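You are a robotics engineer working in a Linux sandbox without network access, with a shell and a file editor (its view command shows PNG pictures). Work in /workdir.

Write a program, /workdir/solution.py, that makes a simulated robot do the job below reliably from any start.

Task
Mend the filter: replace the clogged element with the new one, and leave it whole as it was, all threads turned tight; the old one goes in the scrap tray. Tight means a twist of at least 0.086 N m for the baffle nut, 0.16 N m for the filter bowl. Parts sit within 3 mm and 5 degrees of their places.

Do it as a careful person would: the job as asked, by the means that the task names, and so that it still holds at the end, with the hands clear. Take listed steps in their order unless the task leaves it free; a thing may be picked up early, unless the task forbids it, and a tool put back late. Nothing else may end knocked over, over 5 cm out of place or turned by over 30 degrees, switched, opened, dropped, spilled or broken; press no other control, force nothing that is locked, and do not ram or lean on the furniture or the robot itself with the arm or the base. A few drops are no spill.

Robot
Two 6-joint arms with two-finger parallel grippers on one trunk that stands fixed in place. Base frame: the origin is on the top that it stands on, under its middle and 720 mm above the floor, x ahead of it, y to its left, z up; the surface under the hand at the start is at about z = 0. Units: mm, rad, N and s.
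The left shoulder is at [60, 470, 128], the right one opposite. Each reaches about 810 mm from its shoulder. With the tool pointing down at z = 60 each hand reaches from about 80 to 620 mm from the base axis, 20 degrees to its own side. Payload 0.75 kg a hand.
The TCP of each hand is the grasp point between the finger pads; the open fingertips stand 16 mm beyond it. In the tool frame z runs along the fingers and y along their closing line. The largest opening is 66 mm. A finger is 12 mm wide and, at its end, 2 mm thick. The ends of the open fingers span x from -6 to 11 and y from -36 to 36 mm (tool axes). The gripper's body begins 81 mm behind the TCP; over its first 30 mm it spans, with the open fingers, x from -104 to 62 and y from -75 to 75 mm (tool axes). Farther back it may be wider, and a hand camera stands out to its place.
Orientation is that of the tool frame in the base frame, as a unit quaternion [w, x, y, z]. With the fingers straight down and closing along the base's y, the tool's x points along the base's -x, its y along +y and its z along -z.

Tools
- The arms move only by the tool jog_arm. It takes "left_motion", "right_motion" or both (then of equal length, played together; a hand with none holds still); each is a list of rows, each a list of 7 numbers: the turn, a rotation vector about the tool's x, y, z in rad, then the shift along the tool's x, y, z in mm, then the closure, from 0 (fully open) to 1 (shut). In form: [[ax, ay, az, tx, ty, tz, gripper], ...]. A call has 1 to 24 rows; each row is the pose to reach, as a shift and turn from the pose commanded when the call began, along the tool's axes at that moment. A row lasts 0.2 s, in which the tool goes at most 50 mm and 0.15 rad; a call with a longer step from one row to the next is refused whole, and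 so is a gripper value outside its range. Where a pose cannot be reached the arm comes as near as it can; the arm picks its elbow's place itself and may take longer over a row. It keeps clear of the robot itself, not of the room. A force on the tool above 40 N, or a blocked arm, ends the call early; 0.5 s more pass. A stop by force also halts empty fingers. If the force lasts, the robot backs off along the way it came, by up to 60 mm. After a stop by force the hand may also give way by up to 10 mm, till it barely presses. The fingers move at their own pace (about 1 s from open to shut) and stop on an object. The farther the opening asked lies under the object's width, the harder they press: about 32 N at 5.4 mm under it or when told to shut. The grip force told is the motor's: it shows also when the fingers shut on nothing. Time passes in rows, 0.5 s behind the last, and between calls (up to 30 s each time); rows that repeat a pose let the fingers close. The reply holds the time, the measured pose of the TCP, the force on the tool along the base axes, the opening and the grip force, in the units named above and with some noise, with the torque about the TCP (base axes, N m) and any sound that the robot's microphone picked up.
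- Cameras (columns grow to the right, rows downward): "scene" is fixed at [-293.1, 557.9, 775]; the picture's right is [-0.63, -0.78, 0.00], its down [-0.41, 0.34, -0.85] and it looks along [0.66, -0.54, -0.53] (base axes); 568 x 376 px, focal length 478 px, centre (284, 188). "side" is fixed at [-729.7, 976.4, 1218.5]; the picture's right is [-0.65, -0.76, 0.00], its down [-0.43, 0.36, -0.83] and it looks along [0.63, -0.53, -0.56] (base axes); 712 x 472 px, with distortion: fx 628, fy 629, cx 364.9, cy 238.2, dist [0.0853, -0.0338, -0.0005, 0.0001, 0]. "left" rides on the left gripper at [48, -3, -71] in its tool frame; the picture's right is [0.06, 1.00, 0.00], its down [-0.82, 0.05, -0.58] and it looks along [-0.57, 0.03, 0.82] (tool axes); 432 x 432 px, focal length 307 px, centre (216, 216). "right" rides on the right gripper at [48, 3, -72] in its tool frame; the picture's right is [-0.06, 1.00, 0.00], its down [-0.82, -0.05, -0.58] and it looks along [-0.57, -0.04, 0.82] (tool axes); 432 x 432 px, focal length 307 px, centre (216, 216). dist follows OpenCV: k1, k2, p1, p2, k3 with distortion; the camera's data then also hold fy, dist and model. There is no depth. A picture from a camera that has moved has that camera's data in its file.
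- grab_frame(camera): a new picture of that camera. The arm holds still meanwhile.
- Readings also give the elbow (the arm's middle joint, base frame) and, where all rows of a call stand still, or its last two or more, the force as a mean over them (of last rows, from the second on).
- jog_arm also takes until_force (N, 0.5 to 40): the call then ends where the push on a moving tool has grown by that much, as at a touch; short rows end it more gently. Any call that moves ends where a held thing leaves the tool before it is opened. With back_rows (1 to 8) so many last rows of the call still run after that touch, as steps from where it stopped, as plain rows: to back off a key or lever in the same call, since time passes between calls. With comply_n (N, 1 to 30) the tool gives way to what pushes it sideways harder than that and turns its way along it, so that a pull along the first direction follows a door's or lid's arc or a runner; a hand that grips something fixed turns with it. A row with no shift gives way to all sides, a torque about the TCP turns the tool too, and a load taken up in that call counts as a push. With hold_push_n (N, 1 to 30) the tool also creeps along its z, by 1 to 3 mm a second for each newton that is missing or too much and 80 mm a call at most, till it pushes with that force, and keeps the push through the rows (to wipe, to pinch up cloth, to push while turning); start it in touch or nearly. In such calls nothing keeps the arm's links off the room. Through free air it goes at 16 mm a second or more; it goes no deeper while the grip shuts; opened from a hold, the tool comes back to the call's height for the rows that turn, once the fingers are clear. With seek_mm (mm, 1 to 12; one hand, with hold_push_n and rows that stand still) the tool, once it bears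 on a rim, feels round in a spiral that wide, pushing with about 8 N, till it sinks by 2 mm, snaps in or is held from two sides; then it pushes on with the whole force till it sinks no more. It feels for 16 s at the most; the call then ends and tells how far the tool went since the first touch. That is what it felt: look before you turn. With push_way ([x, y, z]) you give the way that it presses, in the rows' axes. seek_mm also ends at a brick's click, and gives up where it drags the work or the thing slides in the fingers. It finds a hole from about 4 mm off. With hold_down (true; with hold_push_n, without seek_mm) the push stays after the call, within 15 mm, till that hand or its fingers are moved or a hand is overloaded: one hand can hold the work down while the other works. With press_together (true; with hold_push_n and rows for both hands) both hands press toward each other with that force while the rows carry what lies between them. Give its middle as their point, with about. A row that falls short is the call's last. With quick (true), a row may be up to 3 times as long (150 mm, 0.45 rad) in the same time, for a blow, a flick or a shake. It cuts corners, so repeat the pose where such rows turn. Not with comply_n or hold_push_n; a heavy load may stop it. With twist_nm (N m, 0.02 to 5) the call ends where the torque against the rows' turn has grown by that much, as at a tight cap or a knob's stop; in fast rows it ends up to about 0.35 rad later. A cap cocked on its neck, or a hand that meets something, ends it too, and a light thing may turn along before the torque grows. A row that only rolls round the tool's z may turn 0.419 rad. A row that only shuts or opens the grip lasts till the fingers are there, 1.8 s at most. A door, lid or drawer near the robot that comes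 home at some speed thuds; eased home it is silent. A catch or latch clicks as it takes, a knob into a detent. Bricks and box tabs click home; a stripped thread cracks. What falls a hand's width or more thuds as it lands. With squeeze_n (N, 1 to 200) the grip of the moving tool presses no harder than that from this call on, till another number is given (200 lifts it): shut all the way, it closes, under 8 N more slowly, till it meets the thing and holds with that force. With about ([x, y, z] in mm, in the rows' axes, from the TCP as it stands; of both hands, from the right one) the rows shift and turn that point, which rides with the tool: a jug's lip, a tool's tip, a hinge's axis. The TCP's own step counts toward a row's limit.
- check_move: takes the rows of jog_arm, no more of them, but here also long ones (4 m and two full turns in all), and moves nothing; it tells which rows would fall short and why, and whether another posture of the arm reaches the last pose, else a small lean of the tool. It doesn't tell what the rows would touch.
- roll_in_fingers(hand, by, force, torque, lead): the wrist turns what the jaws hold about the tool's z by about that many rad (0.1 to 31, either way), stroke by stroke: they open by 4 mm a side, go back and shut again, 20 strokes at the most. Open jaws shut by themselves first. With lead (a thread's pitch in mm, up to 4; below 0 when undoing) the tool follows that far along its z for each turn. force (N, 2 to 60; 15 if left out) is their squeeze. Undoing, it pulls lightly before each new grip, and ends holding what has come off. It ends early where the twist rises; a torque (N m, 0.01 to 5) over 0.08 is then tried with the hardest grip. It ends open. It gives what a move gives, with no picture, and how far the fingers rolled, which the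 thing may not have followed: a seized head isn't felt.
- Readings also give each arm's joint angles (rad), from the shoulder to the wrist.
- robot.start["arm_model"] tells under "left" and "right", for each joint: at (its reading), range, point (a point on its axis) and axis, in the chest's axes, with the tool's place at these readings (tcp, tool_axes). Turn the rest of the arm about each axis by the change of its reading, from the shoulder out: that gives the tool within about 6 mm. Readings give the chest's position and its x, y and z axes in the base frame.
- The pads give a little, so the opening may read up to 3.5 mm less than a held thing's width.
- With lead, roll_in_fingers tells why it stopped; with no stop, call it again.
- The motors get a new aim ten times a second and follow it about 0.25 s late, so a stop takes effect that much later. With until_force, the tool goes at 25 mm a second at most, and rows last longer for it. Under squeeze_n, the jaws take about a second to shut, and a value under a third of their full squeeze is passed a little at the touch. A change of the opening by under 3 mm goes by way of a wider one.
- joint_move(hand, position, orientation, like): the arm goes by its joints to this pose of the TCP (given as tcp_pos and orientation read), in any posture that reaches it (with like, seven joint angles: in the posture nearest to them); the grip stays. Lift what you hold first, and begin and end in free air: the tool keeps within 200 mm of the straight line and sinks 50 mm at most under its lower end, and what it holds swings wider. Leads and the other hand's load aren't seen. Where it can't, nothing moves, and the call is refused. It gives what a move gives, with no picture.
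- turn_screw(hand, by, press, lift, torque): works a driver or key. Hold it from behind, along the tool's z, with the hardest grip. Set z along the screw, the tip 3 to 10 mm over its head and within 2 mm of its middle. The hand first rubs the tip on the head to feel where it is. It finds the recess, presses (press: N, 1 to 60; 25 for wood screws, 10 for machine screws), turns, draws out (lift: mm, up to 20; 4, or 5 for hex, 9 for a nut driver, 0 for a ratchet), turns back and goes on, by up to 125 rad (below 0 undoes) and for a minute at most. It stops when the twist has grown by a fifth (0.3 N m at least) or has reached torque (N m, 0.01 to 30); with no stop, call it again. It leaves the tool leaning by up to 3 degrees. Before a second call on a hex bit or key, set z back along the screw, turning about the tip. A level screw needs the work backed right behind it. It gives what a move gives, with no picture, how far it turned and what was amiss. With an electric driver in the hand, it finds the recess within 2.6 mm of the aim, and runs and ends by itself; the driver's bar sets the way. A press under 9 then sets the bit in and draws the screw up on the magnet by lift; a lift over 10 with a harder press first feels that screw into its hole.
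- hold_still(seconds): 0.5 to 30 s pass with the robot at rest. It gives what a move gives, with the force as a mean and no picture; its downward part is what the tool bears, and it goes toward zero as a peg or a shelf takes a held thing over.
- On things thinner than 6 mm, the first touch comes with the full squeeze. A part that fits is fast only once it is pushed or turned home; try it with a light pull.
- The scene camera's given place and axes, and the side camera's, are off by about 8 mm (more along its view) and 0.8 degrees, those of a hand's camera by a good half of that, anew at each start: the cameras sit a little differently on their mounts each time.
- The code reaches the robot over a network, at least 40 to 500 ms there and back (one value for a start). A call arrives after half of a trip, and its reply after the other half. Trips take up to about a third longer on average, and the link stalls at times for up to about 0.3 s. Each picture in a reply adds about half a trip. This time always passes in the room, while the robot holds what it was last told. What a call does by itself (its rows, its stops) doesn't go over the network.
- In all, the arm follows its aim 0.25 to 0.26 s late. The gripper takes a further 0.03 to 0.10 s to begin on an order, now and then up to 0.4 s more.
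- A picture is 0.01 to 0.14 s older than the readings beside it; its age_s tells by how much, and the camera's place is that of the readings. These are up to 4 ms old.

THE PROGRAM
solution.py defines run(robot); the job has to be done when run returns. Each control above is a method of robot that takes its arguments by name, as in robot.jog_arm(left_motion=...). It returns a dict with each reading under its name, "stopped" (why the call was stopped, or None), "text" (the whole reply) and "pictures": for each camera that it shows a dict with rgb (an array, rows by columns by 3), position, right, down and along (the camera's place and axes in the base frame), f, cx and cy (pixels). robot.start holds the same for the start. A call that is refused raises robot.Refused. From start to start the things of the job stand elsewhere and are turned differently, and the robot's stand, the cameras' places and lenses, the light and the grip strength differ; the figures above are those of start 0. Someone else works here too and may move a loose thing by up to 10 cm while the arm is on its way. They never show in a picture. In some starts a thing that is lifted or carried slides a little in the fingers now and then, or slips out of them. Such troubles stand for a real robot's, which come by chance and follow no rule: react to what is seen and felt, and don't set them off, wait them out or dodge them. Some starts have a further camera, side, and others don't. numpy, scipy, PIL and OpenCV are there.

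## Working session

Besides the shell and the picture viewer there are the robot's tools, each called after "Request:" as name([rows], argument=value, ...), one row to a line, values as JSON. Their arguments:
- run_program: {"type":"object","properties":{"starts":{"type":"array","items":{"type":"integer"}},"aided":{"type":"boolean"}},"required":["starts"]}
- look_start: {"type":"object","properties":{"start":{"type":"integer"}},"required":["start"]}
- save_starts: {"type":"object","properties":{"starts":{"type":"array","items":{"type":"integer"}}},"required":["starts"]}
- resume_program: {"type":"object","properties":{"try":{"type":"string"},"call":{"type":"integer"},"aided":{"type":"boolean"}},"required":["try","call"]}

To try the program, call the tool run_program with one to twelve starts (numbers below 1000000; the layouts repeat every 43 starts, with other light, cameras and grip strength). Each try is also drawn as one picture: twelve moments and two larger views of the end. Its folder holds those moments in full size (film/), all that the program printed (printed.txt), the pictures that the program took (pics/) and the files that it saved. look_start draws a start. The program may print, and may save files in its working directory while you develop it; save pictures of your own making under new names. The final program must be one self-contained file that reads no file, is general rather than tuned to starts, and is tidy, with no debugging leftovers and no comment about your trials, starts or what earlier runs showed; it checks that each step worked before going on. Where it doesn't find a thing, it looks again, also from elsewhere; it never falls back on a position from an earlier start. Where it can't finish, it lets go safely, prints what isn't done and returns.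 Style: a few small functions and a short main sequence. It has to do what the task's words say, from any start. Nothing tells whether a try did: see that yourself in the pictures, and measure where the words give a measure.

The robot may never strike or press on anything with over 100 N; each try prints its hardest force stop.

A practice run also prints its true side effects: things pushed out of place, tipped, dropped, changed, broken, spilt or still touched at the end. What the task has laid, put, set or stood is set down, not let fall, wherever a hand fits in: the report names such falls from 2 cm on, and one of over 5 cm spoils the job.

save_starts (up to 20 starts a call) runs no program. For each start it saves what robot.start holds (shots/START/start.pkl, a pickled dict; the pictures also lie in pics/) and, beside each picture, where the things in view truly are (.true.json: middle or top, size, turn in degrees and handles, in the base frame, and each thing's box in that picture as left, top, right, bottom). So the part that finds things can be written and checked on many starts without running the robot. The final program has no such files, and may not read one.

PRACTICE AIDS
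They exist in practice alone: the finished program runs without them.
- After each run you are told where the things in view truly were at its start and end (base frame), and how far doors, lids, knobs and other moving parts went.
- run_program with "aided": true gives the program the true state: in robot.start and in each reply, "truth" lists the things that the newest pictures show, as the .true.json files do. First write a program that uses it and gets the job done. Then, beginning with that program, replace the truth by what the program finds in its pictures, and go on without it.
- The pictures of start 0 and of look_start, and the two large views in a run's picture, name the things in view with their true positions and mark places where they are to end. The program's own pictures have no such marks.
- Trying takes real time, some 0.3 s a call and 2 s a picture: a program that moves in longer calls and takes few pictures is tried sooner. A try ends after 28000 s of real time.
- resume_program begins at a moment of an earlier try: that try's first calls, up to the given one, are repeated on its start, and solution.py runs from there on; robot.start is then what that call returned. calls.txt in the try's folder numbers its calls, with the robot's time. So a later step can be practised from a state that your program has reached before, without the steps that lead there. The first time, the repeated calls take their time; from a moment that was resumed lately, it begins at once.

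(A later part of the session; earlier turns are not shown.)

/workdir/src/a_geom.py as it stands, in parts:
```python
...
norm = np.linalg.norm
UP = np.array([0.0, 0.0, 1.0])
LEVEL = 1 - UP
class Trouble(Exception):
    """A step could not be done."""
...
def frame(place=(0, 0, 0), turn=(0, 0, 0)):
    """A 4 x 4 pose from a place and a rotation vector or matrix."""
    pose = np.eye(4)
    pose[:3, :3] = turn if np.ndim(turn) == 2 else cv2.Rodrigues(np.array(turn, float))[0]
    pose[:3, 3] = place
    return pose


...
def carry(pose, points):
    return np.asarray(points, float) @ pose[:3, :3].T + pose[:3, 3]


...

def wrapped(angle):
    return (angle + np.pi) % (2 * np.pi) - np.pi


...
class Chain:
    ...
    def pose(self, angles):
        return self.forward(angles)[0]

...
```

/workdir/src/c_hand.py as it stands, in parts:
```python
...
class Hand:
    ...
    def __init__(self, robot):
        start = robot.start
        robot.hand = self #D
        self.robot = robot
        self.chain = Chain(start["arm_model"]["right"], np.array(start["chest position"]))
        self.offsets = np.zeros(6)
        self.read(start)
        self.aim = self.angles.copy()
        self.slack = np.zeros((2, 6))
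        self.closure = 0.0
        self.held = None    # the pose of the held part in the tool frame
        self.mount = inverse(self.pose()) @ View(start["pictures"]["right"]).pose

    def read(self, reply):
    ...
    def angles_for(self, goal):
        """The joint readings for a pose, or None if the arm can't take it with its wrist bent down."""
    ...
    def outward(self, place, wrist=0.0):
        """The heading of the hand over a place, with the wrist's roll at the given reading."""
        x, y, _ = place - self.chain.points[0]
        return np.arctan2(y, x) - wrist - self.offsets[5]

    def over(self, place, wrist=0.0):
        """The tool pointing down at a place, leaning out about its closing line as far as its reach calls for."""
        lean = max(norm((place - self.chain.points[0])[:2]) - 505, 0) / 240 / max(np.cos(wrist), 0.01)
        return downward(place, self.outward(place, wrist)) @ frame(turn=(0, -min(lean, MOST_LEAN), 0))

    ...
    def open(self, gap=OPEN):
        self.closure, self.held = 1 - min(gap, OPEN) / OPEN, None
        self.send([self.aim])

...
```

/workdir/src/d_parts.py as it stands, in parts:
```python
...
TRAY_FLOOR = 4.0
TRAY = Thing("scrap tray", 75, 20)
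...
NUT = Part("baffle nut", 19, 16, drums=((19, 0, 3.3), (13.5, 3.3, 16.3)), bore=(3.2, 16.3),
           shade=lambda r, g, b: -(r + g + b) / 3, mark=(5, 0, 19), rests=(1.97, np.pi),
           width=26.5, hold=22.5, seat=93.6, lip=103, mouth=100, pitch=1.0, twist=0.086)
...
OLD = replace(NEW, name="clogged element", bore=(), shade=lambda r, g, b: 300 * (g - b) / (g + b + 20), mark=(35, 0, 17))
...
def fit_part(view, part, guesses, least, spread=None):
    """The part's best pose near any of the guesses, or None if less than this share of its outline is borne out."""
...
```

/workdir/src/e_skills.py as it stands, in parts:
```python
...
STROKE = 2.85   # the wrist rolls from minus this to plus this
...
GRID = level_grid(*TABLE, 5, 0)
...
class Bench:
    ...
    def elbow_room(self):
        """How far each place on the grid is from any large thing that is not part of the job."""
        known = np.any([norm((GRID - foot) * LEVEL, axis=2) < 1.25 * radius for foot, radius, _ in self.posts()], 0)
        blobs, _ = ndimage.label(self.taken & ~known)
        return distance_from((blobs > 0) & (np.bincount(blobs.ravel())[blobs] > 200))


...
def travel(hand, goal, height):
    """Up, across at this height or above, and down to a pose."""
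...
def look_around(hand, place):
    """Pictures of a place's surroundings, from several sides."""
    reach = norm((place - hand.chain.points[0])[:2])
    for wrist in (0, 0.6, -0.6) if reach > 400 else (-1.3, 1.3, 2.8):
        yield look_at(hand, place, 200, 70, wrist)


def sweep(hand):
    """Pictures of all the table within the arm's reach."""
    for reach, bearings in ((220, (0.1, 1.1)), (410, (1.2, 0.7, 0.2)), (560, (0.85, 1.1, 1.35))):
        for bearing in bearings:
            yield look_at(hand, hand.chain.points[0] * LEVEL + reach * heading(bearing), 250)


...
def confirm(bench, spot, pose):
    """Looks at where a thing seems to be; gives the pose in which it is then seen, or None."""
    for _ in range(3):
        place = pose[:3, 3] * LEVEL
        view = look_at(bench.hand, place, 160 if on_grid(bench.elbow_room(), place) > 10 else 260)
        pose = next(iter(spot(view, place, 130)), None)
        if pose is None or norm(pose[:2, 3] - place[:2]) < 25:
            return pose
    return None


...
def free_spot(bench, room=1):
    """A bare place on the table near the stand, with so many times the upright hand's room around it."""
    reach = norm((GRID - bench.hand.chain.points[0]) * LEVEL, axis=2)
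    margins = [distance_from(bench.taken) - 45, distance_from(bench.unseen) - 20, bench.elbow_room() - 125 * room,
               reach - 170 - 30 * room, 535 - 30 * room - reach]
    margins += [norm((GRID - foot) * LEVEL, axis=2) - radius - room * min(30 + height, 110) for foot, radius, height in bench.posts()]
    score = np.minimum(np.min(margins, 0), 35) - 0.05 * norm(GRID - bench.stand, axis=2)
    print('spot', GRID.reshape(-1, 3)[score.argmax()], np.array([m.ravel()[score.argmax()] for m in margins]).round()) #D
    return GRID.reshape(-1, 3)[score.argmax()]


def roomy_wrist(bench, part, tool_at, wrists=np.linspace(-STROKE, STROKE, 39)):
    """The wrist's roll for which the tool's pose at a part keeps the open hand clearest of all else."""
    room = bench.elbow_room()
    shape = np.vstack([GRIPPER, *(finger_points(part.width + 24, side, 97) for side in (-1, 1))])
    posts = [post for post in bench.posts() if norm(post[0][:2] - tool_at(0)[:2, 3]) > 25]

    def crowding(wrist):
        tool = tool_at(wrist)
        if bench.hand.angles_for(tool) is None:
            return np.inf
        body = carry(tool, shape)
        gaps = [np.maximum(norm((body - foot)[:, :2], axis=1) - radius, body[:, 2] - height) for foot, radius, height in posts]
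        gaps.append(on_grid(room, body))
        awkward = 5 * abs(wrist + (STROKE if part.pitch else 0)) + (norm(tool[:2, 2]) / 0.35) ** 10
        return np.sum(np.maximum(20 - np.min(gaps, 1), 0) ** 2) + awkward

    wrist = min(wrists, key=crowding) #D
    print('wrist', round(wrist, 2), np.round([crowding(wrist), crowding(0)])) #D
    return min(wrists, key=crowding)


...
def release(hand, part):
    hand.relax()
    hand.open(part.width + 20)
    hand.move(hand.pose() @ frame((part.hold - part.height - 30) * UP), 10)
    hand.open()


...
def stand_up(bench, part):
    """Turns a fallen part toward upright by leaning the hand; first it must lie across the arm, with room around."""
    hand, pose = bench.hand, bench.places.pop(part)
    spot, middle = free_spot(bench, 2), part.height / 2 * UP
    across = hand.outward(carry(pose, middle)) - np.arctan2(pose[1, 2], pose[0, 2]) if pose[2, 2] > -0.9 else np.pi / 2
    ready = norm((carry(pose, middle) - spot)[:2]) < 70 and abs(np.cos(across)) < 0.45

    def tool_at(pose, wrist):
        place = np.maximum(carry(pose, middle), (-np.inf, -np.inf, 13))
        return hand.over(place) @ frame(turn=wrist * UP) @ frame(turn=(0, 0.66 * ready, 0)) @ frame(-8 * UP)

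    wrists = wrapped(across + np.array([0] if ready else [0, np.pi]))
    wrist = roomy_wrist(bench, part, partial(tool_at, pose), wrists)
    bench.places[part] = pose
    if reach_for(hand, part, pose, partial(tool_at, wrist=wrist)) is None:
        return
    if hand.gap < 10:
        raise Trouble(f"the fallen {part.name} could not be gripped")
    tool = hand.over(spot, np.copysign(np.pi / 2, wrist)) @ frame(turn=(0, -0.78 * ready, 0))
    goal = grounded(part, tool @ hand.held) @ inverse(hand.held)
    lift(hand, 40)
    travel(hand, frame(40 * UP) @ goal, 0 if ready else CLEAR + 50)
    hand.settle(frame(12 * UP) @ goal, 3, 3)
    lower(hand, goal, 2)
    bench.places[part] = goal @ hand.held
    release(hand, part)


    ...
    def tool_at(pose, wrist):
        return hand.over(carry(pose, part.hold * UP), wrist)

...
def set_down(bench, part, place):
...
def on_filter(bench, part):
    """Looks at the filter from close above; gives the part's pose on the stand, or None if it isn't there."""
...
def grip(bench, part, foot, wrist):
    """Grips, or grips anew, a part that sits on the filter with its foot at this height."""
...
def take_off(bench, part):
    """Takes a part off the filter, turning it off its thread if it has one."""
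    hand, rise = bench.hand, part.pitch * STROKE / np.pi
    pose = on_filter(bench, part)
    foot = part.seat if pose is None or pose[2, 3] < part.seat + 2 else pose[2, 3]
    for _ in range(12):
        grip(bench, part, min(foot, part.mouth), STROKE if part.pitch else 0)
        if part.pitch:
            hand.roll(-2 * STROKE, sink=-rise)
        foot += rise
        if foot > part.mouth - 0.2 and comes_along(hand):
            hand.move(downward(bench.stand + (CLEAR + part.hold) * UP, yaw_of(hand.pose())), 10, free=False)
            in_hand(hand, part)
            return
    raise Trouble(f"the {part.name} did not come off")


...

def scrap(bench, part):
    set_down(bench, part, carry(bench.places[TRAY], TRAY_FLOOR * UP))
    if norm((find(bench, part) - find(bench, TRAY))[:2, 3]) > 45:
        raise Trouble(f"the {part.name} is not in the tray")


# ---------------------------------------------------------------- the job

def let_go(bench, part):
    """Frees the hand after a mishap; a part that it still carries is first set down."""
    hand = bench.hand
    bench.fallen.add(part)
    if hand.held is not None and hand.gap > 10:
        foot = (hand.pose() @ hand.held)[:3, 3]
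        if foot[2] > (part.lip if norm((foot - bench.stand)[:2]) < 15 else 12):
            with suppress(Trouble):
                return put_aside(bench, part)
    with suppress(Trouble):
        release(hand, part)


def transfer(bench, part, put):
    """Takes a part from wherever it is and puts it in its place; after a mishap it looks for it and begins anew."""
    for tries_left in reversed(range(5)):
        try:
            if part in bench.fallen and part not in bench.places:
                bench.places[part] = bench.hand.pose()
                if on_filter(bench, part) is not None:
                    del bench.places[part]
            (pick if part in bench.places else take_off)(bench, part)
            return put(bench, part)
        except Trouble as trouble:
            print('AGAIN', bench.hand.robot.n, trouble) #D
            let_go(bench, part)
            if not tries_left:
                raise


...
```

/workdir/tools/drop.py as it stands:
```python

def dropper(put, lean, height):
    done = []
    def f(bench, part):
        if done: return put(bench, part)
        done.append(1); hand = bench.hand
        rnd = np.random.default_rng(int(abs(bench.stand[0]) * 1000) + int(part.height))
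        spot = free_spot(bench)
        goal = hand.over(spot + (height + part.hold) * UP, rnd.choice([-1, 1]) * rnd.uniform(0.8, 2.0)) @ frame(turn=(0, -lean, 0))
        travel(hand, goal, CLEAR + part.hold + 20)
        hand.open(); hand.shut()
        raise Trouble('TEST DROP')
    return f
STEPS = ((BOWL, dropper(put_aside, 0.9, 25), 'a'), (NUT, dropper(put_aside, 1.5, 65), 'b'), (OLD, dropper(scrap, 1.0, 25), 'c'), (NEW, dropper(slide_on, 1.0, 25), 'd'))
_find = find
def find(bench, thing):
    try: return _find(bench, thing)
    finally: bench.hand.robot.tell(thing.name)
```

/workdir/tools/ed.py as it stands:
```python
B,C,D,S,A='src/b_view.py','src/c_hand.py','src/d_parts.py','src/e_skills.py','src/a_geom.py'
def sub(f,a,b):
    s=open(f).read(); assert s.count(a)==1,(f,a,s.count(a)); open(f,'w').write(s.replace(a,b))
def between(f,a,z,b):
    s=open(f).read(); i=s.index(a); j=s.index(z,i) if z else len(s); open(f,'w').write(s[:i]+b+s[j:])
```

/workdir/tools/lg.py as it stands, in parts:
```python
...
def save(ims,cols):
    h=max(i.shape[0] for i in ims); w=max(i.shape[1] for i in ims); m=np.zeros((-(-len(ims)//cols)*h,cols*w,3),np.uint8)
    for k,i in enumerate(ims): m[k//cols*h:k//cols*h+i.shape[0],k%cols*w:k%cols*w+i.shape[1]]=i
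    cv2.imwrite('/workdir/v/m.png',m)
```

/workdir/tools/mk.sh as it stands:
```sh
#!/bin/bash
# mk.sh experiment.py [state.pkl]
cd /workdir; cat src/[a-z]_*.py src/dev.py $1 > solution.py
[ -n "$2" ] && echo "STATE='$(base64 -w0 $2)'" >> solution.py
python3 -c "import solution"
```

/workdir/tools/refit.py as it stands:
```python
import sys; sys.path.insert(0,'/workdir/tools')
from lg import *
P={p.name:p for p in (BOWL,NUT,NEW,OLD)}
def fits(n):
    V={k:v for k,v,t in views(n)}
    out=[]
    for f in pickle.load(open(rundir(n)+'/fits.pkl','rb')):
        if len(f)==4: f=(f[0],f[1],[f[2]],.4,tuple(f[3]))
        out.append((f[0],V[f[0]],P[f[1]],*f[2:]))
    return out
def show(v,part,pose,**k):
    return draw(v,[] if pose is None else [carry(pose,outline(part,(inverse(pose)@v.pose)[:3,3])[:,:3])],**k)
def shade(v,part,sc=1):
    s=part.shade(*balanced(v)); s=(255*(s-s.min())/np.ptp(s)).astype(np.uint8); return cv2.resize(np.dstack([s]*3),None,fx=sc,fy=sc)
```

```bash
cd /workdir && grep -v '^ *$' runs/026_start39/printed.txt | grep -vE '\] (grip|pull)|^calib|fit .* 0\.[0-4][0-9]? \[' | cut -c1-150 | sed -n 9,125p
```

```text
      TRUE filter bowl [283.0, -70.0, 89.0] yaw -90.0 tilt 0 [42.0, 135.0]
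      fit 79 filter bowl 0.75 [286.39 -67.59 122.39] [0.73 1.62] 1.0
      TRUE filter bowl [284.0, -69.0, 169.0] yaw 167.0 tilt 1 [122.0, 216.0]
[79] held filter bowl [-0.24  0.09 47.99] [ 0.98 -0.42] 52.4
spot [  70. -230.    0.] [ 62.  39. 241.  40. 265. 103.  95. 160. 142. 145. 161.  35.]
AGAIN 84 TEST DROP
      TRUE filter bowl [95.0, -240.0, 28.0] yaw 69.0 tilt 92 [-14.0, 69.0]
      fit 95 filter bowl 0.84 [  55.7  -219.7    27.68] [ 53.6  -20.22] -0.01
      fit 98 filter bowl 0.88 [  55.89 -219.8    25.97] [ 53.7  -19.96] 0.01
found filter bowl [  55.89 -219.8    25.97] [ 0.94 -0.35  0.01]
      TRUE filter bowl [95.0, -240.0, 28.0] yaw 69.0 tilt 92 [-14.0, 69.0]
spot [  45. -245.    0.] [ 91.  31. 140.  -5. 250.  27.  -6. 150.  88.  64. 129.  -6.]
wrist 1.81 [297. 286.]
      fit 104 filter bowl 0.7 [  53.99 -222.63   27.7 ] [ 54.18 -18.56] -0.03
[110] picked [ 48.3 -16.8   4.5] tilt [-33.   12.1] roll 0.776 gap 52.4 F [-0.6  0.1  2. ] T [ 0.05 -0.17 -0.04] lead [-3.  5. 12.  7. -2. -8.]  220.8
[112] STOP [  74.7 -245.5   84.1] tilt [  2.8 -14.2] roll 1.758 gap 0.0 F [-1.  -3.1  0.5] T [-0.27 -0.09 -0.02] lead [ 0.  0.  0.  0.  0. -2.] stoppe
      EXTRA 226.6 ['stopped in row 12 (right hand): the held thing left the tool; the commanded pose is now the measured one']
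AGAIN 112 stopped in row 12 (right hand): the held thing left the tool; the commanded pose is now the measured one
      fit 120 filter bowl 0.77 [  88.83 -229.38   30.89] [ 54.62 -16.74] -0.08
      fit 123 filter bowl 0.82 [  90.4  -228.27   26.76] [ 53.62 -19.89] 0.06
found filter bowl [  90.4  -228.27   26.76] [ 0.94 -0.35  0.06]
      TRUE filter bowl [128.0, -246.0, 28.0] yaw 82.0 tilt 92 [-7.0, 64.0]
spot [  45. -245.    0.] [ 91.  31. 140.  -5. 250.  27.  -6. 150.  88.  64. 129.  -6.]
wrist -1.49 [31. 14.]
      fit 128 filter bowl 0.83 [  88.46 -228.95   27.55] [ 54.51 -17.62] 0.01
[132] picked [ 43.3 -14.6   8.8] tilt [-0.2 -0.2] roll -1.486 gap 52.4 F [2.2 2.1 6.4] T [-0.03  0.08  0.  ] lead [  9.  10.   7. -15.   5.   8.]  265
[145]    lowered -4.9 -1/5 -0/5 -1/5 -0/6 -1/4 0/4 2/21 3/24 [-0.5  0.6 -1.6] tilt [-0.1  0.4] roll -1.571 gap 52.4 F [-2.7 -3.2 23.6] T [-0.55 -0.08 
      fit 153 filter bowl 0.74 [   1.52 -247.37   23.61] [56.89  4.79] 0.08
found filter bowl [   1.52 -247.37   23.61] [0.99 0.08 0.08]
      TRUE filter bowl [42.0, -248.0, 28.0] yaw 107.0 tilt 92 [-8.0, 63.0]
spot [  45. -245.    0.] [ 91.  31. 140.  -5. 250.  27.  -6. 150.  88.  64. 129.  -6.]
wrist 1.59 [296. 286.]
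      fit 159 filter bowl 0.81 [  -1.61 -252.23   28.07] [56.71  7.69] -0.05
[163] picked [50.1  6.2  3.2] tilt [-35.   -3.9] roll 0.686 gap 52.6 F [ 1.2  2.  -0.3] T [-0.04  0.17 -0.02] lead [ -0. -13.   5. -14.   1.   5.]  32
[176]    lowered -5.3 0/-2 0/2 0/4 0/4 1/4 1/4 1/4 2/12 4/15 [ 0.8  2.  -1.1] tilt [40.3  5.1] roll 2.569 gap 52.5 F [-2.4 -1.8 15.2] T [-0.17 -0.19 -
      fit 184 filter bowl 0.94 [  44.01 -243.85    0.91] [-0.15 -0.26] 1.0
found filter bowl [  44.01 -243.85    0.91] [-0. -0.  1.]
      TRUE filter bowl [40.0, -247.0, 47.0] yaw 17.0 tilt 0 [0.0, 93.0]
wrist -2.85 [ 0. 14.]
      fit 191 filter bowl 0.83 [  43.32 -244.89    0.04] [-0.12  0.14] 1.0
[196] picked [ 0.4  0.1 49.9] tilt [-0.1 -0.2] roll -2.858 gap 52.8 F [-0.8  0.9  7.1] T [ 0.04 -0.14 -0.02] lead [ 6. 10.  7. -4.  3.  5.]  381.1
      fit 198 filter bowl 0.86 [  43.65 -244.64    0.59] [0.06 0.42] 1.0
first [ 0.34 -0.01 49.36] [ 0.21 -0.12]
spot [  70. -230.    0.] [ 62.  39. 241.  40. 265. 103.  95. 160. 142. 145. 161.  35.]
wrist -2.85 [ 0. 14.]
      fit 204 filter bowl 0.87 [  71.89 -233.05   37.54] [ 0.07 -0.26] 1.0
      TRUE filter bowl [69.0, -236.0, 83.0] yaw 11.0 tilt 0 [36.0, 130.0]
[204] held filter bowl [ 0.43  0.02 49.55] [-0.08 -0.13] 52.8
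[212]    lowered -3.8 0/5 -0/5 0/3 -0/5 1/5 2/23 4/25 [-0.   2.4  0.3] tilt [-0.4  0.3] roll -2.861 gap 52.8 F [-0.5 -4.8 24.7] T [-0.4  -0.01 -0.09] 
      fit 214 filter bowl 0.86 [  70.1  -227.72    1.11] [0.07 0.55] 1.0
      TRUE filter bowl [67.0, -231.0, 47.0] yaw 11.0 tilt 0 [0.0, 93.0]
[214] held filter bowl [ 0.04  0.36 48.62] [ 0.76 -0.54] 52.8
      fit 224 baffle nut 0.8 [285.92 -67.22  93.99] [-0.49  0.03] 1.0
      TRUE baffle nut [283.0, -70.0, 102.0] yaw -90.0 tilt 0 [94.0, 110.0]
      fit 277 baffle nut 0.82 [287.09 -67.44 125.21] [1.17 0.87] 1.0
      TRUE baffle nut [284.0, -70.0, 133.0] yaw 29.0 tilt 1 [125.0, 142.0]
[277] held baffle nut [-0.22 -0.1  22.21] [ 0.98 -0.13] 26.0
spot [ 485. -465.    0.] [ 58.  35.  35. 225.  80. 535. 527. 334. 316. 319.  71. 339. 338.]
AGAIN 278 a place is out of the arm's reach
spot [ 485. -465.    0.] [ 58.  35.  35. 225.  80. 535. 527. 334. 316. 319.  71. 339. 338.]
wrist -2.85 [ 0. 14.]
      fit 282 baffle nut 0.79 [ 479.25 -461.57   14.62] [ 1.87 -0.75] 1.0
      TRUE baffle nut [474.0, -464.0, 23.0] yaw -29.0 tilt 1 [14.0, 31.0]
[282] held baffle nut [-0.29 -0.16 22.  ] [ 1.66 -0.27] 26.0
[291]    lowered -4.2 -1/2 -2/4 -3/2 -2/2 0/-1 2/10 4/12 [ 0.8  1.1 -0.5] tilt [ 2.  -0.2] roll -2.842 gap 26.0 F [-2.7  1.7 12.5] T [-0.04  0.16 -0.1
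      fit 293 baffle nut 0.94 [ 485.73 -463.99   -0.23] [ 0.42 -0.18] 1.0
      TRUE baffle nut [480.0, -466.0, 8.0] yaw -29.0 tilt 0 [0.0, 16.0]
[293] held baffle nut [-0.42 -0.07 21.72] [ 2.43 -0.24] 26.0
      fit 302 baffle nut 0.98 [ 485.79 -464.92   -2.01] [-0.09  0.05] 1.0
found baffle nut [ 485.79 -464.92   -2.01] [-0.  0.  1.]
      TRUE baffle nut [480.0, -466.0, 8.0] yaw -29.0 tilt 0 [0.0, 16.0]
wrist -2.85 [ 0. 14.]
      fit 311 baffle nut 0.9 [ 486.09 -463.8    -0.29] [0.   0.05] 1.0
[316] picked [-1.7  0.6 21.9] tilt [-0.4 -0.2] roll -2.853 gap 26.2 F [ 6.3 -0.2  0.9] T [ 0.09  0.16 -0.01] lead [  7. -41.  -7. -22.   3.  14.]  609
      fit 318 baffle nut 0.93 [ 486.06 -463.41   -0.05] [0.2  0.01] 1.0
first [ 1.78 -0.15 21.81] [-0.18  0.18]
spot [ 485. -465.    0.] [ 58.  35.  35. 225.  80. 535. 527. 334. 316. 319.  71. 339. 338.]
wrist -2.85 [ 0. 14.]
      fit 322 baffle nut 0.95 [ 484.63 -464.85   21.87] [0.75 0.02] 1.0
      TRUE baffle nut [479.0, -467.0, 31.0] yaw -28.0 tilt 0 [22.0, 39.0]
[322] held baffle nut [ 1.67 -0.12 21.81] [0.58 0.03] 26.2
[331]    lowered -3.7 0/4 -0/4 0/5 -0/3 0/2 -0/8 1/10 3/13 [ 1.7  0.4 -0.8] tilt [ 1.1 -0.1] roll -2.857 gap 26.2 F [ 0.5 -0.5 12.9] T [-0.02  0.31  0
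      fit 333 baffle nut 0.92 [ 486.76 -464.55   -0.53] [ 0.13 -0.33] 1.0
      TRUE baffle nut [481.0, -467.0, 8.0] yaw -28.0 tilt 0 [0.0, 16.0]
[333] held baffle nut [ 1.5  -0.12 21.57] [1.3  0.19] 26.2
      fit 344 clogged element 0.88 [286.64 -66.88  52.37] [-0.05  0.58] 1.0
      TRUE clogged element [283.0, -70.0, 74.0] yaw -90.0 tilt 0 [54.0, 94.0]
      fit 356 clogged element 0.78 [289.81 -66.24 137.11] [-0.69 -1.26] 1.0
      TRUE clogged element [286.0, -70.0, 158.0] yaw -90.0 tilt 1 [137.0, 178.0]
[356] held clogged element [-0.67 -0.35 21.97] [1.   0.05] 30.8
spot [160.   5.   0.] [ 27. 128. 207. 285.  20.  23.  15.  35.  17.  20. 260.  93. 113. 506.]
AGAIN 361 TEST DROP
      TRUE clogged element [107.0, -35.0, 20.0] yaw -3.0 tilt 180 [0.0, 40.0]
      fit 374 clogged element 1.0 [108.84 -30.13  -5.4 ] [-0.13 -0.29] 1.0
found clogged element [108.84 -30.13  -5.4 ] [-0.   -0.01  1.  ]
      TRUE clogged element [107.0, -35.0, 20.0] yaw -3.0 tilt 180 [0.0, 40.0]
wrist -0.6 [  3. 243.]
      fit 380 clogged element 0.97 [108.13 -31.    -2.15] [-0.29  0.08] 1.0
[385] picked [-1.2  0.1 25.5] tilt [-0.2  0.2] roll -0.604 gap 30.8 F [ 0.8 13.5  0.3] T [-0.26  0.08 -0.05] lead [  5. -27.   5.  -8.   5.   2.]  717
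      fit 387 clogged element 0.92 [107.58 -31.63  -0.76] [-0.43  0.35] 1.0
first [ 0.81 -0.23 24.22] [-0.81  0.24]
wrist -0.45 [  2. 173.]
      fit 393 clogged element 0.9 [ 327.77 -337.9    27.69] [0.5  0.59] 1.0
      TRUE clogged element [323.0, -341.0, 49.0] yaw -70.0 tilt 179 [28.0, 69.0]
[393] held clogged element [ 1.28 -0.4  23.7 ] [-1.42  0.98] 30.8
[402]    lowered -3.8 -0/3 -1/5 0/5 -0/6 -0/5 1/12 3/15 [ 0.8  1.7 -1.1] tilt [0.2 2.1] roll -0.495 gap 30.8 F [ 1.3 -0.1 15.4] T [-0.29  0.22 -0.01] 
      fit 404 clogged element 0.82 [ 335.49 -336.91    3.55] [ 0.22 -0.03] 1.0
      TRUE clogged element [330.0, -340.0, 24.0] yaw -70.0 tilt 180 [4.0, 44.0]
[404] held clogged element [ 1.89 -0.32 22.95] [-2.06  0.82] 30.8
      fit 412 clogged element 0.95 [ 336.85 -336.45    0.52] [-0.04  0.04] 1.0
found clogged element [ 336.85 -336.45    0.52] [-0.  0.  1.]
      TRUE clogged element [330.0, -339.0, 24.0] yaw -70.0 tilt 180 [4.0, 44.0]
found scrap tray [ 334.66 -336.82    0.  ] [0. 0. 1.]
      TRUE scrap tray [328.0, -340.0, 10.0] yaw -90.0 tilt 0 [0.0, 20.0]
      fit 418 new element 0.97 [ 177.07 -172.59    0.45] [-0.08 -0.11] 1.0
found new element [ 177.07 -172.59    0.45] [-0. -0.  1.]
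      TRUE element [173.0, -175.0, 20.0] yaw -173.0 tilt 0 [0.0, 40.0]
```

```bash
cd /workdir && grep -v '^ *$' runs/026_start39/printed.txt | sed -n '/fit 418/,$p' | cut -c1-150 | head -50; cat > /tmp/a.py <<'E'
import sys,io,contextlib; sys.path.insert(0,'tools')
from refit import *
ims=[];seen=set()
for k,v,part,g,least,spread in fits((26,39)):
    if (k in (104,159) or k>435) and k not in seen and len(ims)<8 and spread is None:
        with contextlib.redirect_stdout(io.StringIO()): p=fit_part(v,part,g,0,spread)
        seen.add(k); ims.append(show(v,part,p,sc=1)); print(k,end=' ')
save(ims,4)
E
python3 /tmp/a.py
```

```text
      fit 418 new element 0.97 [ 177.07 -172.59    0.45] [-0.08 -0.11] 1.0
found new element [ 177.07 -172.59    0.45] [-0. -0.  1.]
      TRUE element [173.0, -175.0, 20.0] yaw -173.0 tilt 0 [0.0, 40.0]
wrist 0.0 [0. 0.]
      fit 425 new element 0.93 [ 176.4  -171.96    0.08] [ 0.02 -0.08] 1.0
[428] picked [ 1.  -0.6 25.3] tilt [-0.2 -0.1] roll 0.003 gap 30.8 F [1.  2.7 7.2] T [-0.19  0.24 -0.02] lead [  9.   6.   9. -13.  -2.  12.]  781.9
      fit 430 new element 0.91 [ 177.61 -172.3     0.45] [0.04 0.08] 1.0
first [-0.37 -0.16 24.94] [0.06 0.15]
spot [140. -85.   0.] [ 26.  38. 205. 193. 112.  27.  19.  37.  19.  22. 193.  22. 448. 233.]
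AGAIN 436 TEST DROP
      fit 445 new element 0.52 [286.43 -68.11  40.21] [-0.78  0.13] 1.0
      TRUE element [139.0, -136.0, 16.0] yaw -54.0 tilt 90 [-4.0, 36.0]
      fit 449 new element 0.49 [286.37 -68.3   39.83] [-1.02  0.52] 1.0
      fit 449 new element 0.64 [284.74 -71.44  60.06] [-6.93 -8.92] 0.98
      TRUE element [139.0, -136.0, 16.0] yaw -54.0 tilt 90 [-4.0, 36.0]
[454] grip [-1.2 -0.3 -3. ] tilt [-0.4 -0.2] roll -0.004 gap 7.8 F [-2.8 -3.8  3.5] T [ 0.39 -0.32 -0.01] lead [ 12.   1.   6. -17.   0.   8.]  826.9
[464] grip [-1.  -0.3  2.2] tilt [-0.1 -0.1] roll -0.003 gap 7.8 F [ 4.8  8.2 -0.8] T [-0.38  0.28  0.01] lead [ 11. -27.   5. -15.   3.  11.]  839.9
[469] grip [-1.2 -0.2 -3.7] tilt [ 0. -0.] roll -0.001 gap 7.8 F [1.6 5.2 8.2] T [-0.47  0.2  -0.04] lead [  4.   5.  -1. -14.   7.   4.]  846.2
AGAIN 469 the new element could not be gripped on the filter
      fit 476 new element 0.49 [286.69 -68.15  38.69] [-0.27  0.82] 1.0
      fit 476 new element 0.62 [283.76 -71.5   40.04] [-2.79 -4.84] 1.0
      TRUE element [139.0, -136.0, 16.0] yaw -54.0 tilt 90 [-4.0, 36.0]
      fit 479 new element 0.47 [286.26 -68.14  39.52] [-0.65  0.31] 1.0
      fit 479 new element 0.64 [283.55 -71.41  40.34] [-2.14 -4.94] 1.0
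      TRUE element [139.0, -136.0, 16.0] yaw -54.0 tilt 90 [-4.0, 36.0]
[484] grip [-0.9 -0.  -2.6] tilt [-0.3 -0.3] roll -0.005 gap 7.8 F [-0.7 -1.5  4.8] T [-0.02 -0.06 -0.01] lead [ 12.  -2.   6. -13.  -1.   5.]  870.6
[489] grip [-0.3  1.2  4.6] tilt [-0.   0.4] roll 0.002 gap 7.8 F [ 0.5  3.  -3.5] T [-0.13  0.09 -0.01] lead [  5. -29.  -4. -15.  -0.   7.]  877.2
[494] grip [-1.   0.4 -3.6] tilt [-0.  -0.2] roll -0.0 gap 7.8 F [-3.9 -7.2 -0.1] T [ 0.58 -0.2   0.  ] lead [  6.   2.   4. -14.   3.   1.]  884.4
AGAIN 494 the new element could not be gripped on the filter
      fit 501 new element 0.46 [286.39 -68.37  40.63] [0.19 0.  ] 1.0
      fit 501 new element 0.62 [282.88 -71.01  62.31] [ -3.02 -11.27] 0.98
      TRUE element [139.0, -136.0, 16.0] yaw -54.0 tilt 90 [-4.0, 36.0]
      fit 505 new element 0.46 [286.34 -68.18  39.7 ] [-0.87  0.12] 1.0
      fit 505 new element 0.61 [283.51 -71.42  40.35] [-2.48 -4.87] 1.0
      TRUE element [139.0, -136.0, 16.0] yaw -54.0 tilt 90 [-4.0, 36.0]
[510] grip [-1.1 -0.4 -0.9] tilt [-0.2 -0.1] roll -0.003 gap 7.8 F [0.1 1.1 6.9] T [-0.26  0.07 -0.02] lead [  8.   5.   1. -14.   3.   2.]  909.0
[515] grip [-0.1  2.1  4.8] tilt [-0.1  0.3] roll -0.002 gap 7.8 F [-0.6  3.7 -4.2] T [-0.2   0.05 -0.05] lead [  5. -34.   0. -16.  -1.   5.]  916.0
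[521] grip [-0.4  0.9 -2.9] tilt [-0.   0.1] roll -0.003 gap 7.8 F [1.5 2.9 8. ] T [-0.43  0.22 -0.02] lead [  8.   2.   9. -15.   0.   6.]  923.7
AGAIN 521 the new element could not be gripped on the filter
      fit 528 new element 0.48 [286.62 -68.34  39.8 ] [-0.66  0.28] 1.0
      fit 528 new element 0.64 [282.56 -72.18  67.5 ] [-1.02 -9.73] 0.99
      TRUE element [139.0, -136.0, 16.0] yaw -54.0 tilt 90 [-4.0, 36.0]
      fit 532 new element 0.49 [286.55 -68.31  39.41] [-0.48 -0.07] 1.0
      fit 532 new element 0.6 [283.79 -71.69  39.94] [-3.01 -4.88] 0.99
      TRUE element [139.0, -136.0, 16.0] yaw -54.0 tilt 90 [-4.0, 36.0]
[537] grip [-0.5  1.  -1.5] tilt [0. 0.] roll -0.001 gap 7.8 F [2.1 3.7 6.4] T [-0.19  0.31 -0.06] lead [  7.   4.   3. -15.   5.   2.]  948.5
[542] grip [-1.   0.2  2.1] tilt [-0.1  0. ] roll -0.003 gap 7.8 F [ 6.4 15.2 -0.6] T [-0.54  0.16 -0.01] lead [  6. -32.   5. -15.   5.   4.]  955.2
[547] grip [-0.6  1.3 -3.2] tilt [ 0.1 -0.2] roll 0.002 gap 7.8 F [-0.9 -0.8  4.3] T [ 0.13  0.03 -0.07] lead [  3.   0.  10. -11.  -2.   1.]  962.0
AGAIN 547 the new element could not be gripped on the filter
Stopped: the new element could not be gripped on the filter. Not done: d.
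104 159 
```

View /workdir/v/m.png

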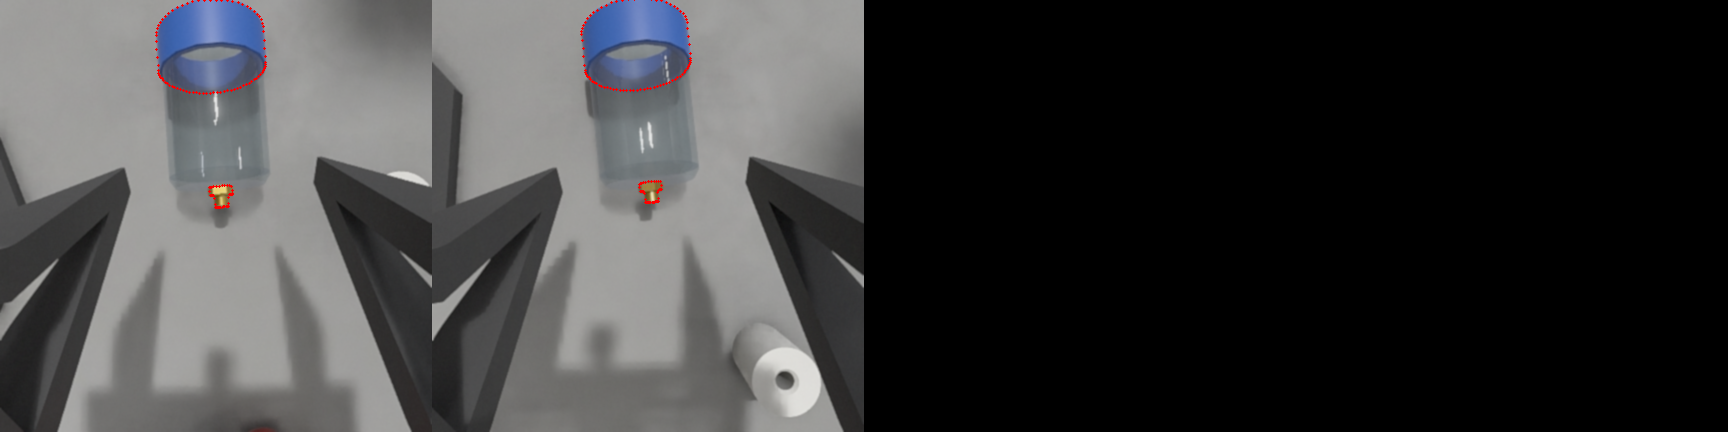

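```bash
cd /workdir && python3 - <<'E'
import sys; sys.path.insert(0,'tools')
from ed import *
sub(S,'''        place = np.maximum(carry(pose, middle), (-np.inf, -np.inf, 13))
        return hand.over(place) @ frame(turn=wrist * UP) @ frame(turn=(0, 0.66 * ready, 0)) @ frame(-8 * UP)
''','''        place = np.maximum(carry(pose, middle) + 8 * by_tray * UP, (-np.inf, -np.inf, 21))
        return hand.over(place) @ frame(turn=wrist * UP) @ frame(turn=(0, 0.66 * ready, 0))
''')
sub(S,'''abs(np.cos(across)) < 0.45
''','''abs(np.cos(across)) < 0.45
    by_tray = apart(carry(pose, middle), bench.places[TRAY][:3, 3]) < TRAY.radius + 45
''')
sub(S,'''    foot = part.seat if pose is None or pose[2, 3] < part.seat + 2 else pose[2, 3]
    for _ in range(12):
        grip(bench, part, min(foot, part.mouth), STROKE if part.pitch else 0)
''','''    foot = part.seat if pose is None or pose[2, 3] < part.seat + 2 else pose[2, 3]
    loose = max(foot, part.mouth)
    for _ in range(12):
        grip(bench, part, min(foot, loose), STROKE if part.pitch else 0)
''')
between(S,'def scrap','# ---------------------------------------------------------------- the job','''def in_tray(bench, part):
    return apart(carry(find(bench, part), part.height / 2 * UP), find(bench, TRAY)[:3, 3]) < 65


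def scrap(bench, part):
    set_down(bench, part, carry(bench.places[TRAY], TRAY_FLOOR * UP))
    if not in_tray(bench, part):
        raise Trouble(f"the {part.name} is not in the tray")


''')
between(S,'def transfer','STEPS = ','''def left_on_filter(bench, part):
    """Whether a part that got out of hand is both seen and felt on the filter."""
    if (pose := on_filter(bench, part)) is None:
        return False
    with suppress(Trouble):
        grip(bench, part, max(pose[2, 3], part.seat), 0)
    felt = bench.hand.held is not None
    release(bench.hand, part)
    return felt


def transfer(bench, part, put):
    """Takes a part from wherever it is and puts it in its place; after a mishap it looks for it and begins anew."""
    for tries_left in reversed(range(5)):
        try:
            if part in bench.fallen and left_on_filter(bench, part):
                del bench.places[part]
            if part is OLD and part in bench.places and in_tray(bench, part):
                return
            (pick if part in bench.places else take_off)(bench, part)
            put(bench, part)
            return
        except Trouble as trouble:
            print('AGAIN', bench.hand.robot.n, trouble) #D
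            let_go(bench, part)
            if not tries_left:
                raise


''')
sub(S,'''    bench.fallen.add(part)
''','''    bench.fallen.add(part)
    bench.places.setdefault(part, frame(hand.pose()[:3, 3] * LEVEL))
''')
sub(A,'''def wrapped''','''def apart(places, other):
    """The level distance between places."""
    return norm((places - other)[..., :2], axis=-1)


def wrapped''')
import re
s=open(S).read()
for a,b in [('norm((GRID - foot) * LEVEL, axis=2)','apart(GRID, foot)'),('norm((place - hand.chain.points[0])[:2])','apart(place, hand.shoulder)'),
 ('norm((GRID - bench.hand.chain.points[0]) * LEVEL, axis=2)','apart(GRID, bench.hand.shoulder)'),('norm(GRID - bench.stand, axis=2)','apart(GRID, bench.stand)'),
 ('norm(pose[:2, 3] - place[:2])','apart(pose[:3, 3], place)'),('norm(post[0][:2] - tool_at(0)[:2, 3])','apart(post[0], tool_at(0)[:3, 3])'),
 ('norm((body - foot)[:, :2], axis=1)','apart(body, foot)'),('norm((carry(pose, middle) - spot)[:2])','apart(carry(pose, middle), spot)'),
 ('norm((foot - bench.stand)[:2])','apart(foot, bench.stand)'),('hand.chain.points[0] * LEVEL','hand.shoulder')]:
    assert a in s,a
    s=s.replace(a,b)
open(S,'w').write(s)
sub(C,'''        self.offsets = np.zeros(6)
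''','''        self.shoulder = self.chain.points[0] * LEVEL
        self.offsets = np.zeros(6)
''')
sub(C,'place - self.chain.points[0]\n','place - self.shoulder\n')
sub(C,'norm((place - self.chain.points[0])[:2])','apart(place, self.shoulder)')
s=open('tools/drop.py').read()
s=s.replace("(NUT, dropper(put_aside, 1.5, 65), 'b')","(NUT, dropper(put_aside, 1.35, 80), 'b')").replace("        travel(hand, goal,","        while hand.angles_for(goal) is None or hand.angles_for(goal)[4] < 0.5: goal = hand.over(spot + (height + part.hold) * UP, rnd.uniform(-2, 2)) @ frame(turn=(0, -lean * rnd.uniform(.85, 1), 0))\n        travel(hand, goal,")
open('tools/drop.py','w').write(s)
E
tools/mk.sh tools/drop.py
```

```text
(no output)
```

Request:
run_program(starts=[41,42,44,45], aided=true)

```text
start 41: the program ran to its end; ended at 226 s after 130 calls; force stops 0; side effects: none; picture: runs/027_start41/film.png
truly, at the start (base frame, mm): element middle [232.0, -153.0, 20.0], turned -124.0 degrees; baffle nut middle [233.0, -20.0, 102.0], turned -90.0 degrees; filter bowl middle [233.0, -20.0, 89.0], turned -90.0 degrees; clogged element middle [233.0, -20.0, 74.0], turned -90.0 degrees; scrap tray top [278.0, -290.0, 4.0], turned -90.0 degrees; finished rotor middle [268.0, 540.0, 95.0], turned -90.0 degrees; aluminium sleeve middle [233.0, 370.0, 21.0], turned -90.0 degrees; moulded carrier middle [378.0, 370.0, 24.0], turned -90.0 degrees; steel hub middle [408.0, 621.0, 28.0], turned -90.0 degrees; scrap tray middle [278.0, -290.0, 10.0], turned -90.0 degrees; leaflet middle [582.0, 580.0, 133.0], turned -90.0 degrees; yellow tray middle [258.0, 730.0, 10.0], turned -90.0 degrees
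truly, at the end (base frame, mm): element middle [232.0, -153.0, 20.0], turned -124.0 degrees; baffle nut middle [233.0, -20.0, 102.0], turned -90.0 degrees; filter bowl middle [124.0, -328.0, 28.0], turned 98.0 degrees; clogged element middle [233.0, -20.0, 74.0], turned -90.0 degrees; scrap tray top [278.0, -290.0, 4.0], turned -90.0 degrees; scrap tray middle [278.0, -290.0, 10.0], turned -90.0 degrees; finished rotor middle [268.0, 540.0, 95.0], turned -90.0 degrees; aluminium sleeve middle [233.0, 370.0, 21.0], turned -90.0 degrees; moulded carrier middle [378.0, 370.0, 24.0], turned -90.0 degrees; steel hub middle [408.0, 621.0, 28.0], turned -90.0 degrees; leaflet middle [582.0, 580.0, 133.0], turned -90.0 degrees; yellow tray middle [258.0, 730.0, 10.0], turned -90.0 degrees

start 42: the program ran to its end; ended at 686 s after 422 calls; force stops 5, the hardest at 49 N; side effects: none; picture: runs/027_start42/film.png
truly, at the start (base frame, mm): element middle [97.0, -177.0, 20.0], turned 127.0 degrees; baffle nut middle [283.0, -120.0, 102.0], turned -90.0 degrees; filter bowl middle [283.0, -120.0, 89.0], turned -90.0 degrees; clogged element middle [283.0, -120.0, 74.0], turned -90.0 degrees; scrap tray top [347.0, -311.0, 4.0], turned 36.0 degrees; finished rotor middle [318.0, 440.0, 95.0], turned -90.0 degrees; steel hub middle [458.0, 521.0, 28.0], turned -90.0 degrees; yellow tray middle [308.0, 630.0, 10.0], turned -90.0 degrees; aluminium sleeve middle [283.0, 270.0, 21.0], turned -90.0 degrees; scrap tray middle [347.0, -311.0, 10.0], turned 36.0 degrees; moulded carrier middle [428.0, 270.0, 24.0], turned -90.0 degrees; leaflet middle [632.0, 480.0, 133.0], turned -90.0 degrees
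truly, at the end (base frame, mm): element middle [97.0, -177.0, 20.0], turned 127.0 degrees; baffle nut middle [283.0, -120.0, 102.0], turned 67.0 degrees; filter bowl middle [197.0, -261.0, 47.0], turned -175.0 degrees; clogged element middle [283.0, -120.0, 74.0], turned -90.0 degrees; scrap tray top [347.0, -311.0, 4.0], turned 36.0 degrees; scrap tray middle [347.0, -311.0, 10.0], turned 36.0 degrees; finished rotor middle [318.0, 440.0, 95.0], turned -90.0 degrees; leaflet middle [590.0, -173.0, 133.0], turned -85.0 degrees; steel hub middle [458.0, 521.0, 28.0], turned -90.0 degrees; yellow tray middle [308.0, 630.0, 10.0], turned -90.0 degrees; aluminium sleeve middle [283.0, 270.0, 21.0], turned -90.0 degrees; moulded carrier middle [428.0, 270.0, 24.0], turned -90.0 degrees; leaflet middle [632.0, 480.0, 133.0], turned -90.0 degrees

start 44: the program ran to its end; ended at 85 s after 45 calls; force stops 1, the hardest at 40 N; side effects: none; picture: runs/027_start44/film.png
truly, at the start (base frame, mm): element middle [317.0, 53.0, 20.0], turned -35.0 degrees; baffle nut middle [283.0, -70.0, 102.0], turned -90.0 degrees; filter bowl middle [283.0, -70.0, 89.0], turned -90.0 degrees; clogged element middle [283.0, -70.0, 74.0], turned -90.0 degrees; scrap tray top [364.0, -209.0, 4.0], turned -81.0 degrees; scrap tray middle [364.0, -209.0, 10.0], turned -81.0 degrees; aluminium sleeve middle [283.0, 320.0, 21.0], turned -90.0 degrees; leaflet middle [572.0, -166.0, 133.0], turned -85.0 degrees; moulded carrier middle [428.0, 320.0, 24.0], turned -90.0 degrees
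truly, at the end (base frame, mm): element middle [317.0, 53.0, 20.0], turned -35.0 degrees; baffle nut middle [283.0, -70.0, 102.0], turned -90.0 degrees; filter bowl middle [283.0, -70.0, 89.0], turned -90.0 degrees; clogged element middle [283.0, -70.0, 74.0], turned -90.0 degrees; scrap tray top [364.0, -209.0, 4.0], turned -81.0 degrees; scrap tray middle [364.0, -209.0, 10.0], turned -81.0 degrees; aluminium sleeve middle [283.0, 320.0, 21.0], turned -90.0 degrees; leaflet middle [572.0, -166.0, 133.0], turned -85.0 degrees; moulded carrier middle [428.0, 320.0, 24.0], turned -90.0 degrees

start 45: the program ran to its end; ended at 63 s after 45 calls; force stops 1, the hardest at 40 N; side effects: none; picture: runs/027_start45/film.png
truly, at the start (base frame, mm): element middle [297.0, 61.0, 20.0], turned -74.0 degrees; baffle nut middle [283.0, -70.0, 102.0], turned -90.0 degrees; filter bowl middle [283.0, -70.0, 89.0], turned -90.0 degrees; clogged element middle [283.0, -70.0, 74.0], turned -90.0 degrees; scrap tray top [274.0, -204.0, 4.0], turned -2.0 degrees; scrap tray middle [274.0, -204.0, 10.0], turned -2.0 degrees; leaflet middle [532.0, 14.0, 133.0], turned -78.0 degrees; aluminium sleeve middle [283.0, 320.0, 21.0], turned -90.0 degrees; moulded carrier middle [428.0, 320.0, 24.0], turned -90.0 degrees
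truly, at the end (base frame, mm): element middle [297.0, 61.0, 20.0], turned -74.0 degrees; baffle nut middle [283.0, -70.0, 102.0], turned -90.0 degrees; filter bowl middle [283.0, -70.0, 89.0], turned -90.0 degrees; clogged element middle [283.0, -70.0, 74.0], turned -90.0 degrees; scrap tray top [274.0, -204.0, 4.0], turned -2.0 degrees; leaflet middle [532.0, 14.0, 133.0], turned -78.0 degrees; scrap tray middle [274.0, -204.0, 10.0], turned -2.0 degrees; aluminium sleeve middle [283.0, 320.0, 21.0], turned -90.0 degrees; moulded carrier middle [428.0, 320.0, 24.0], turned -90.0 degrees
```

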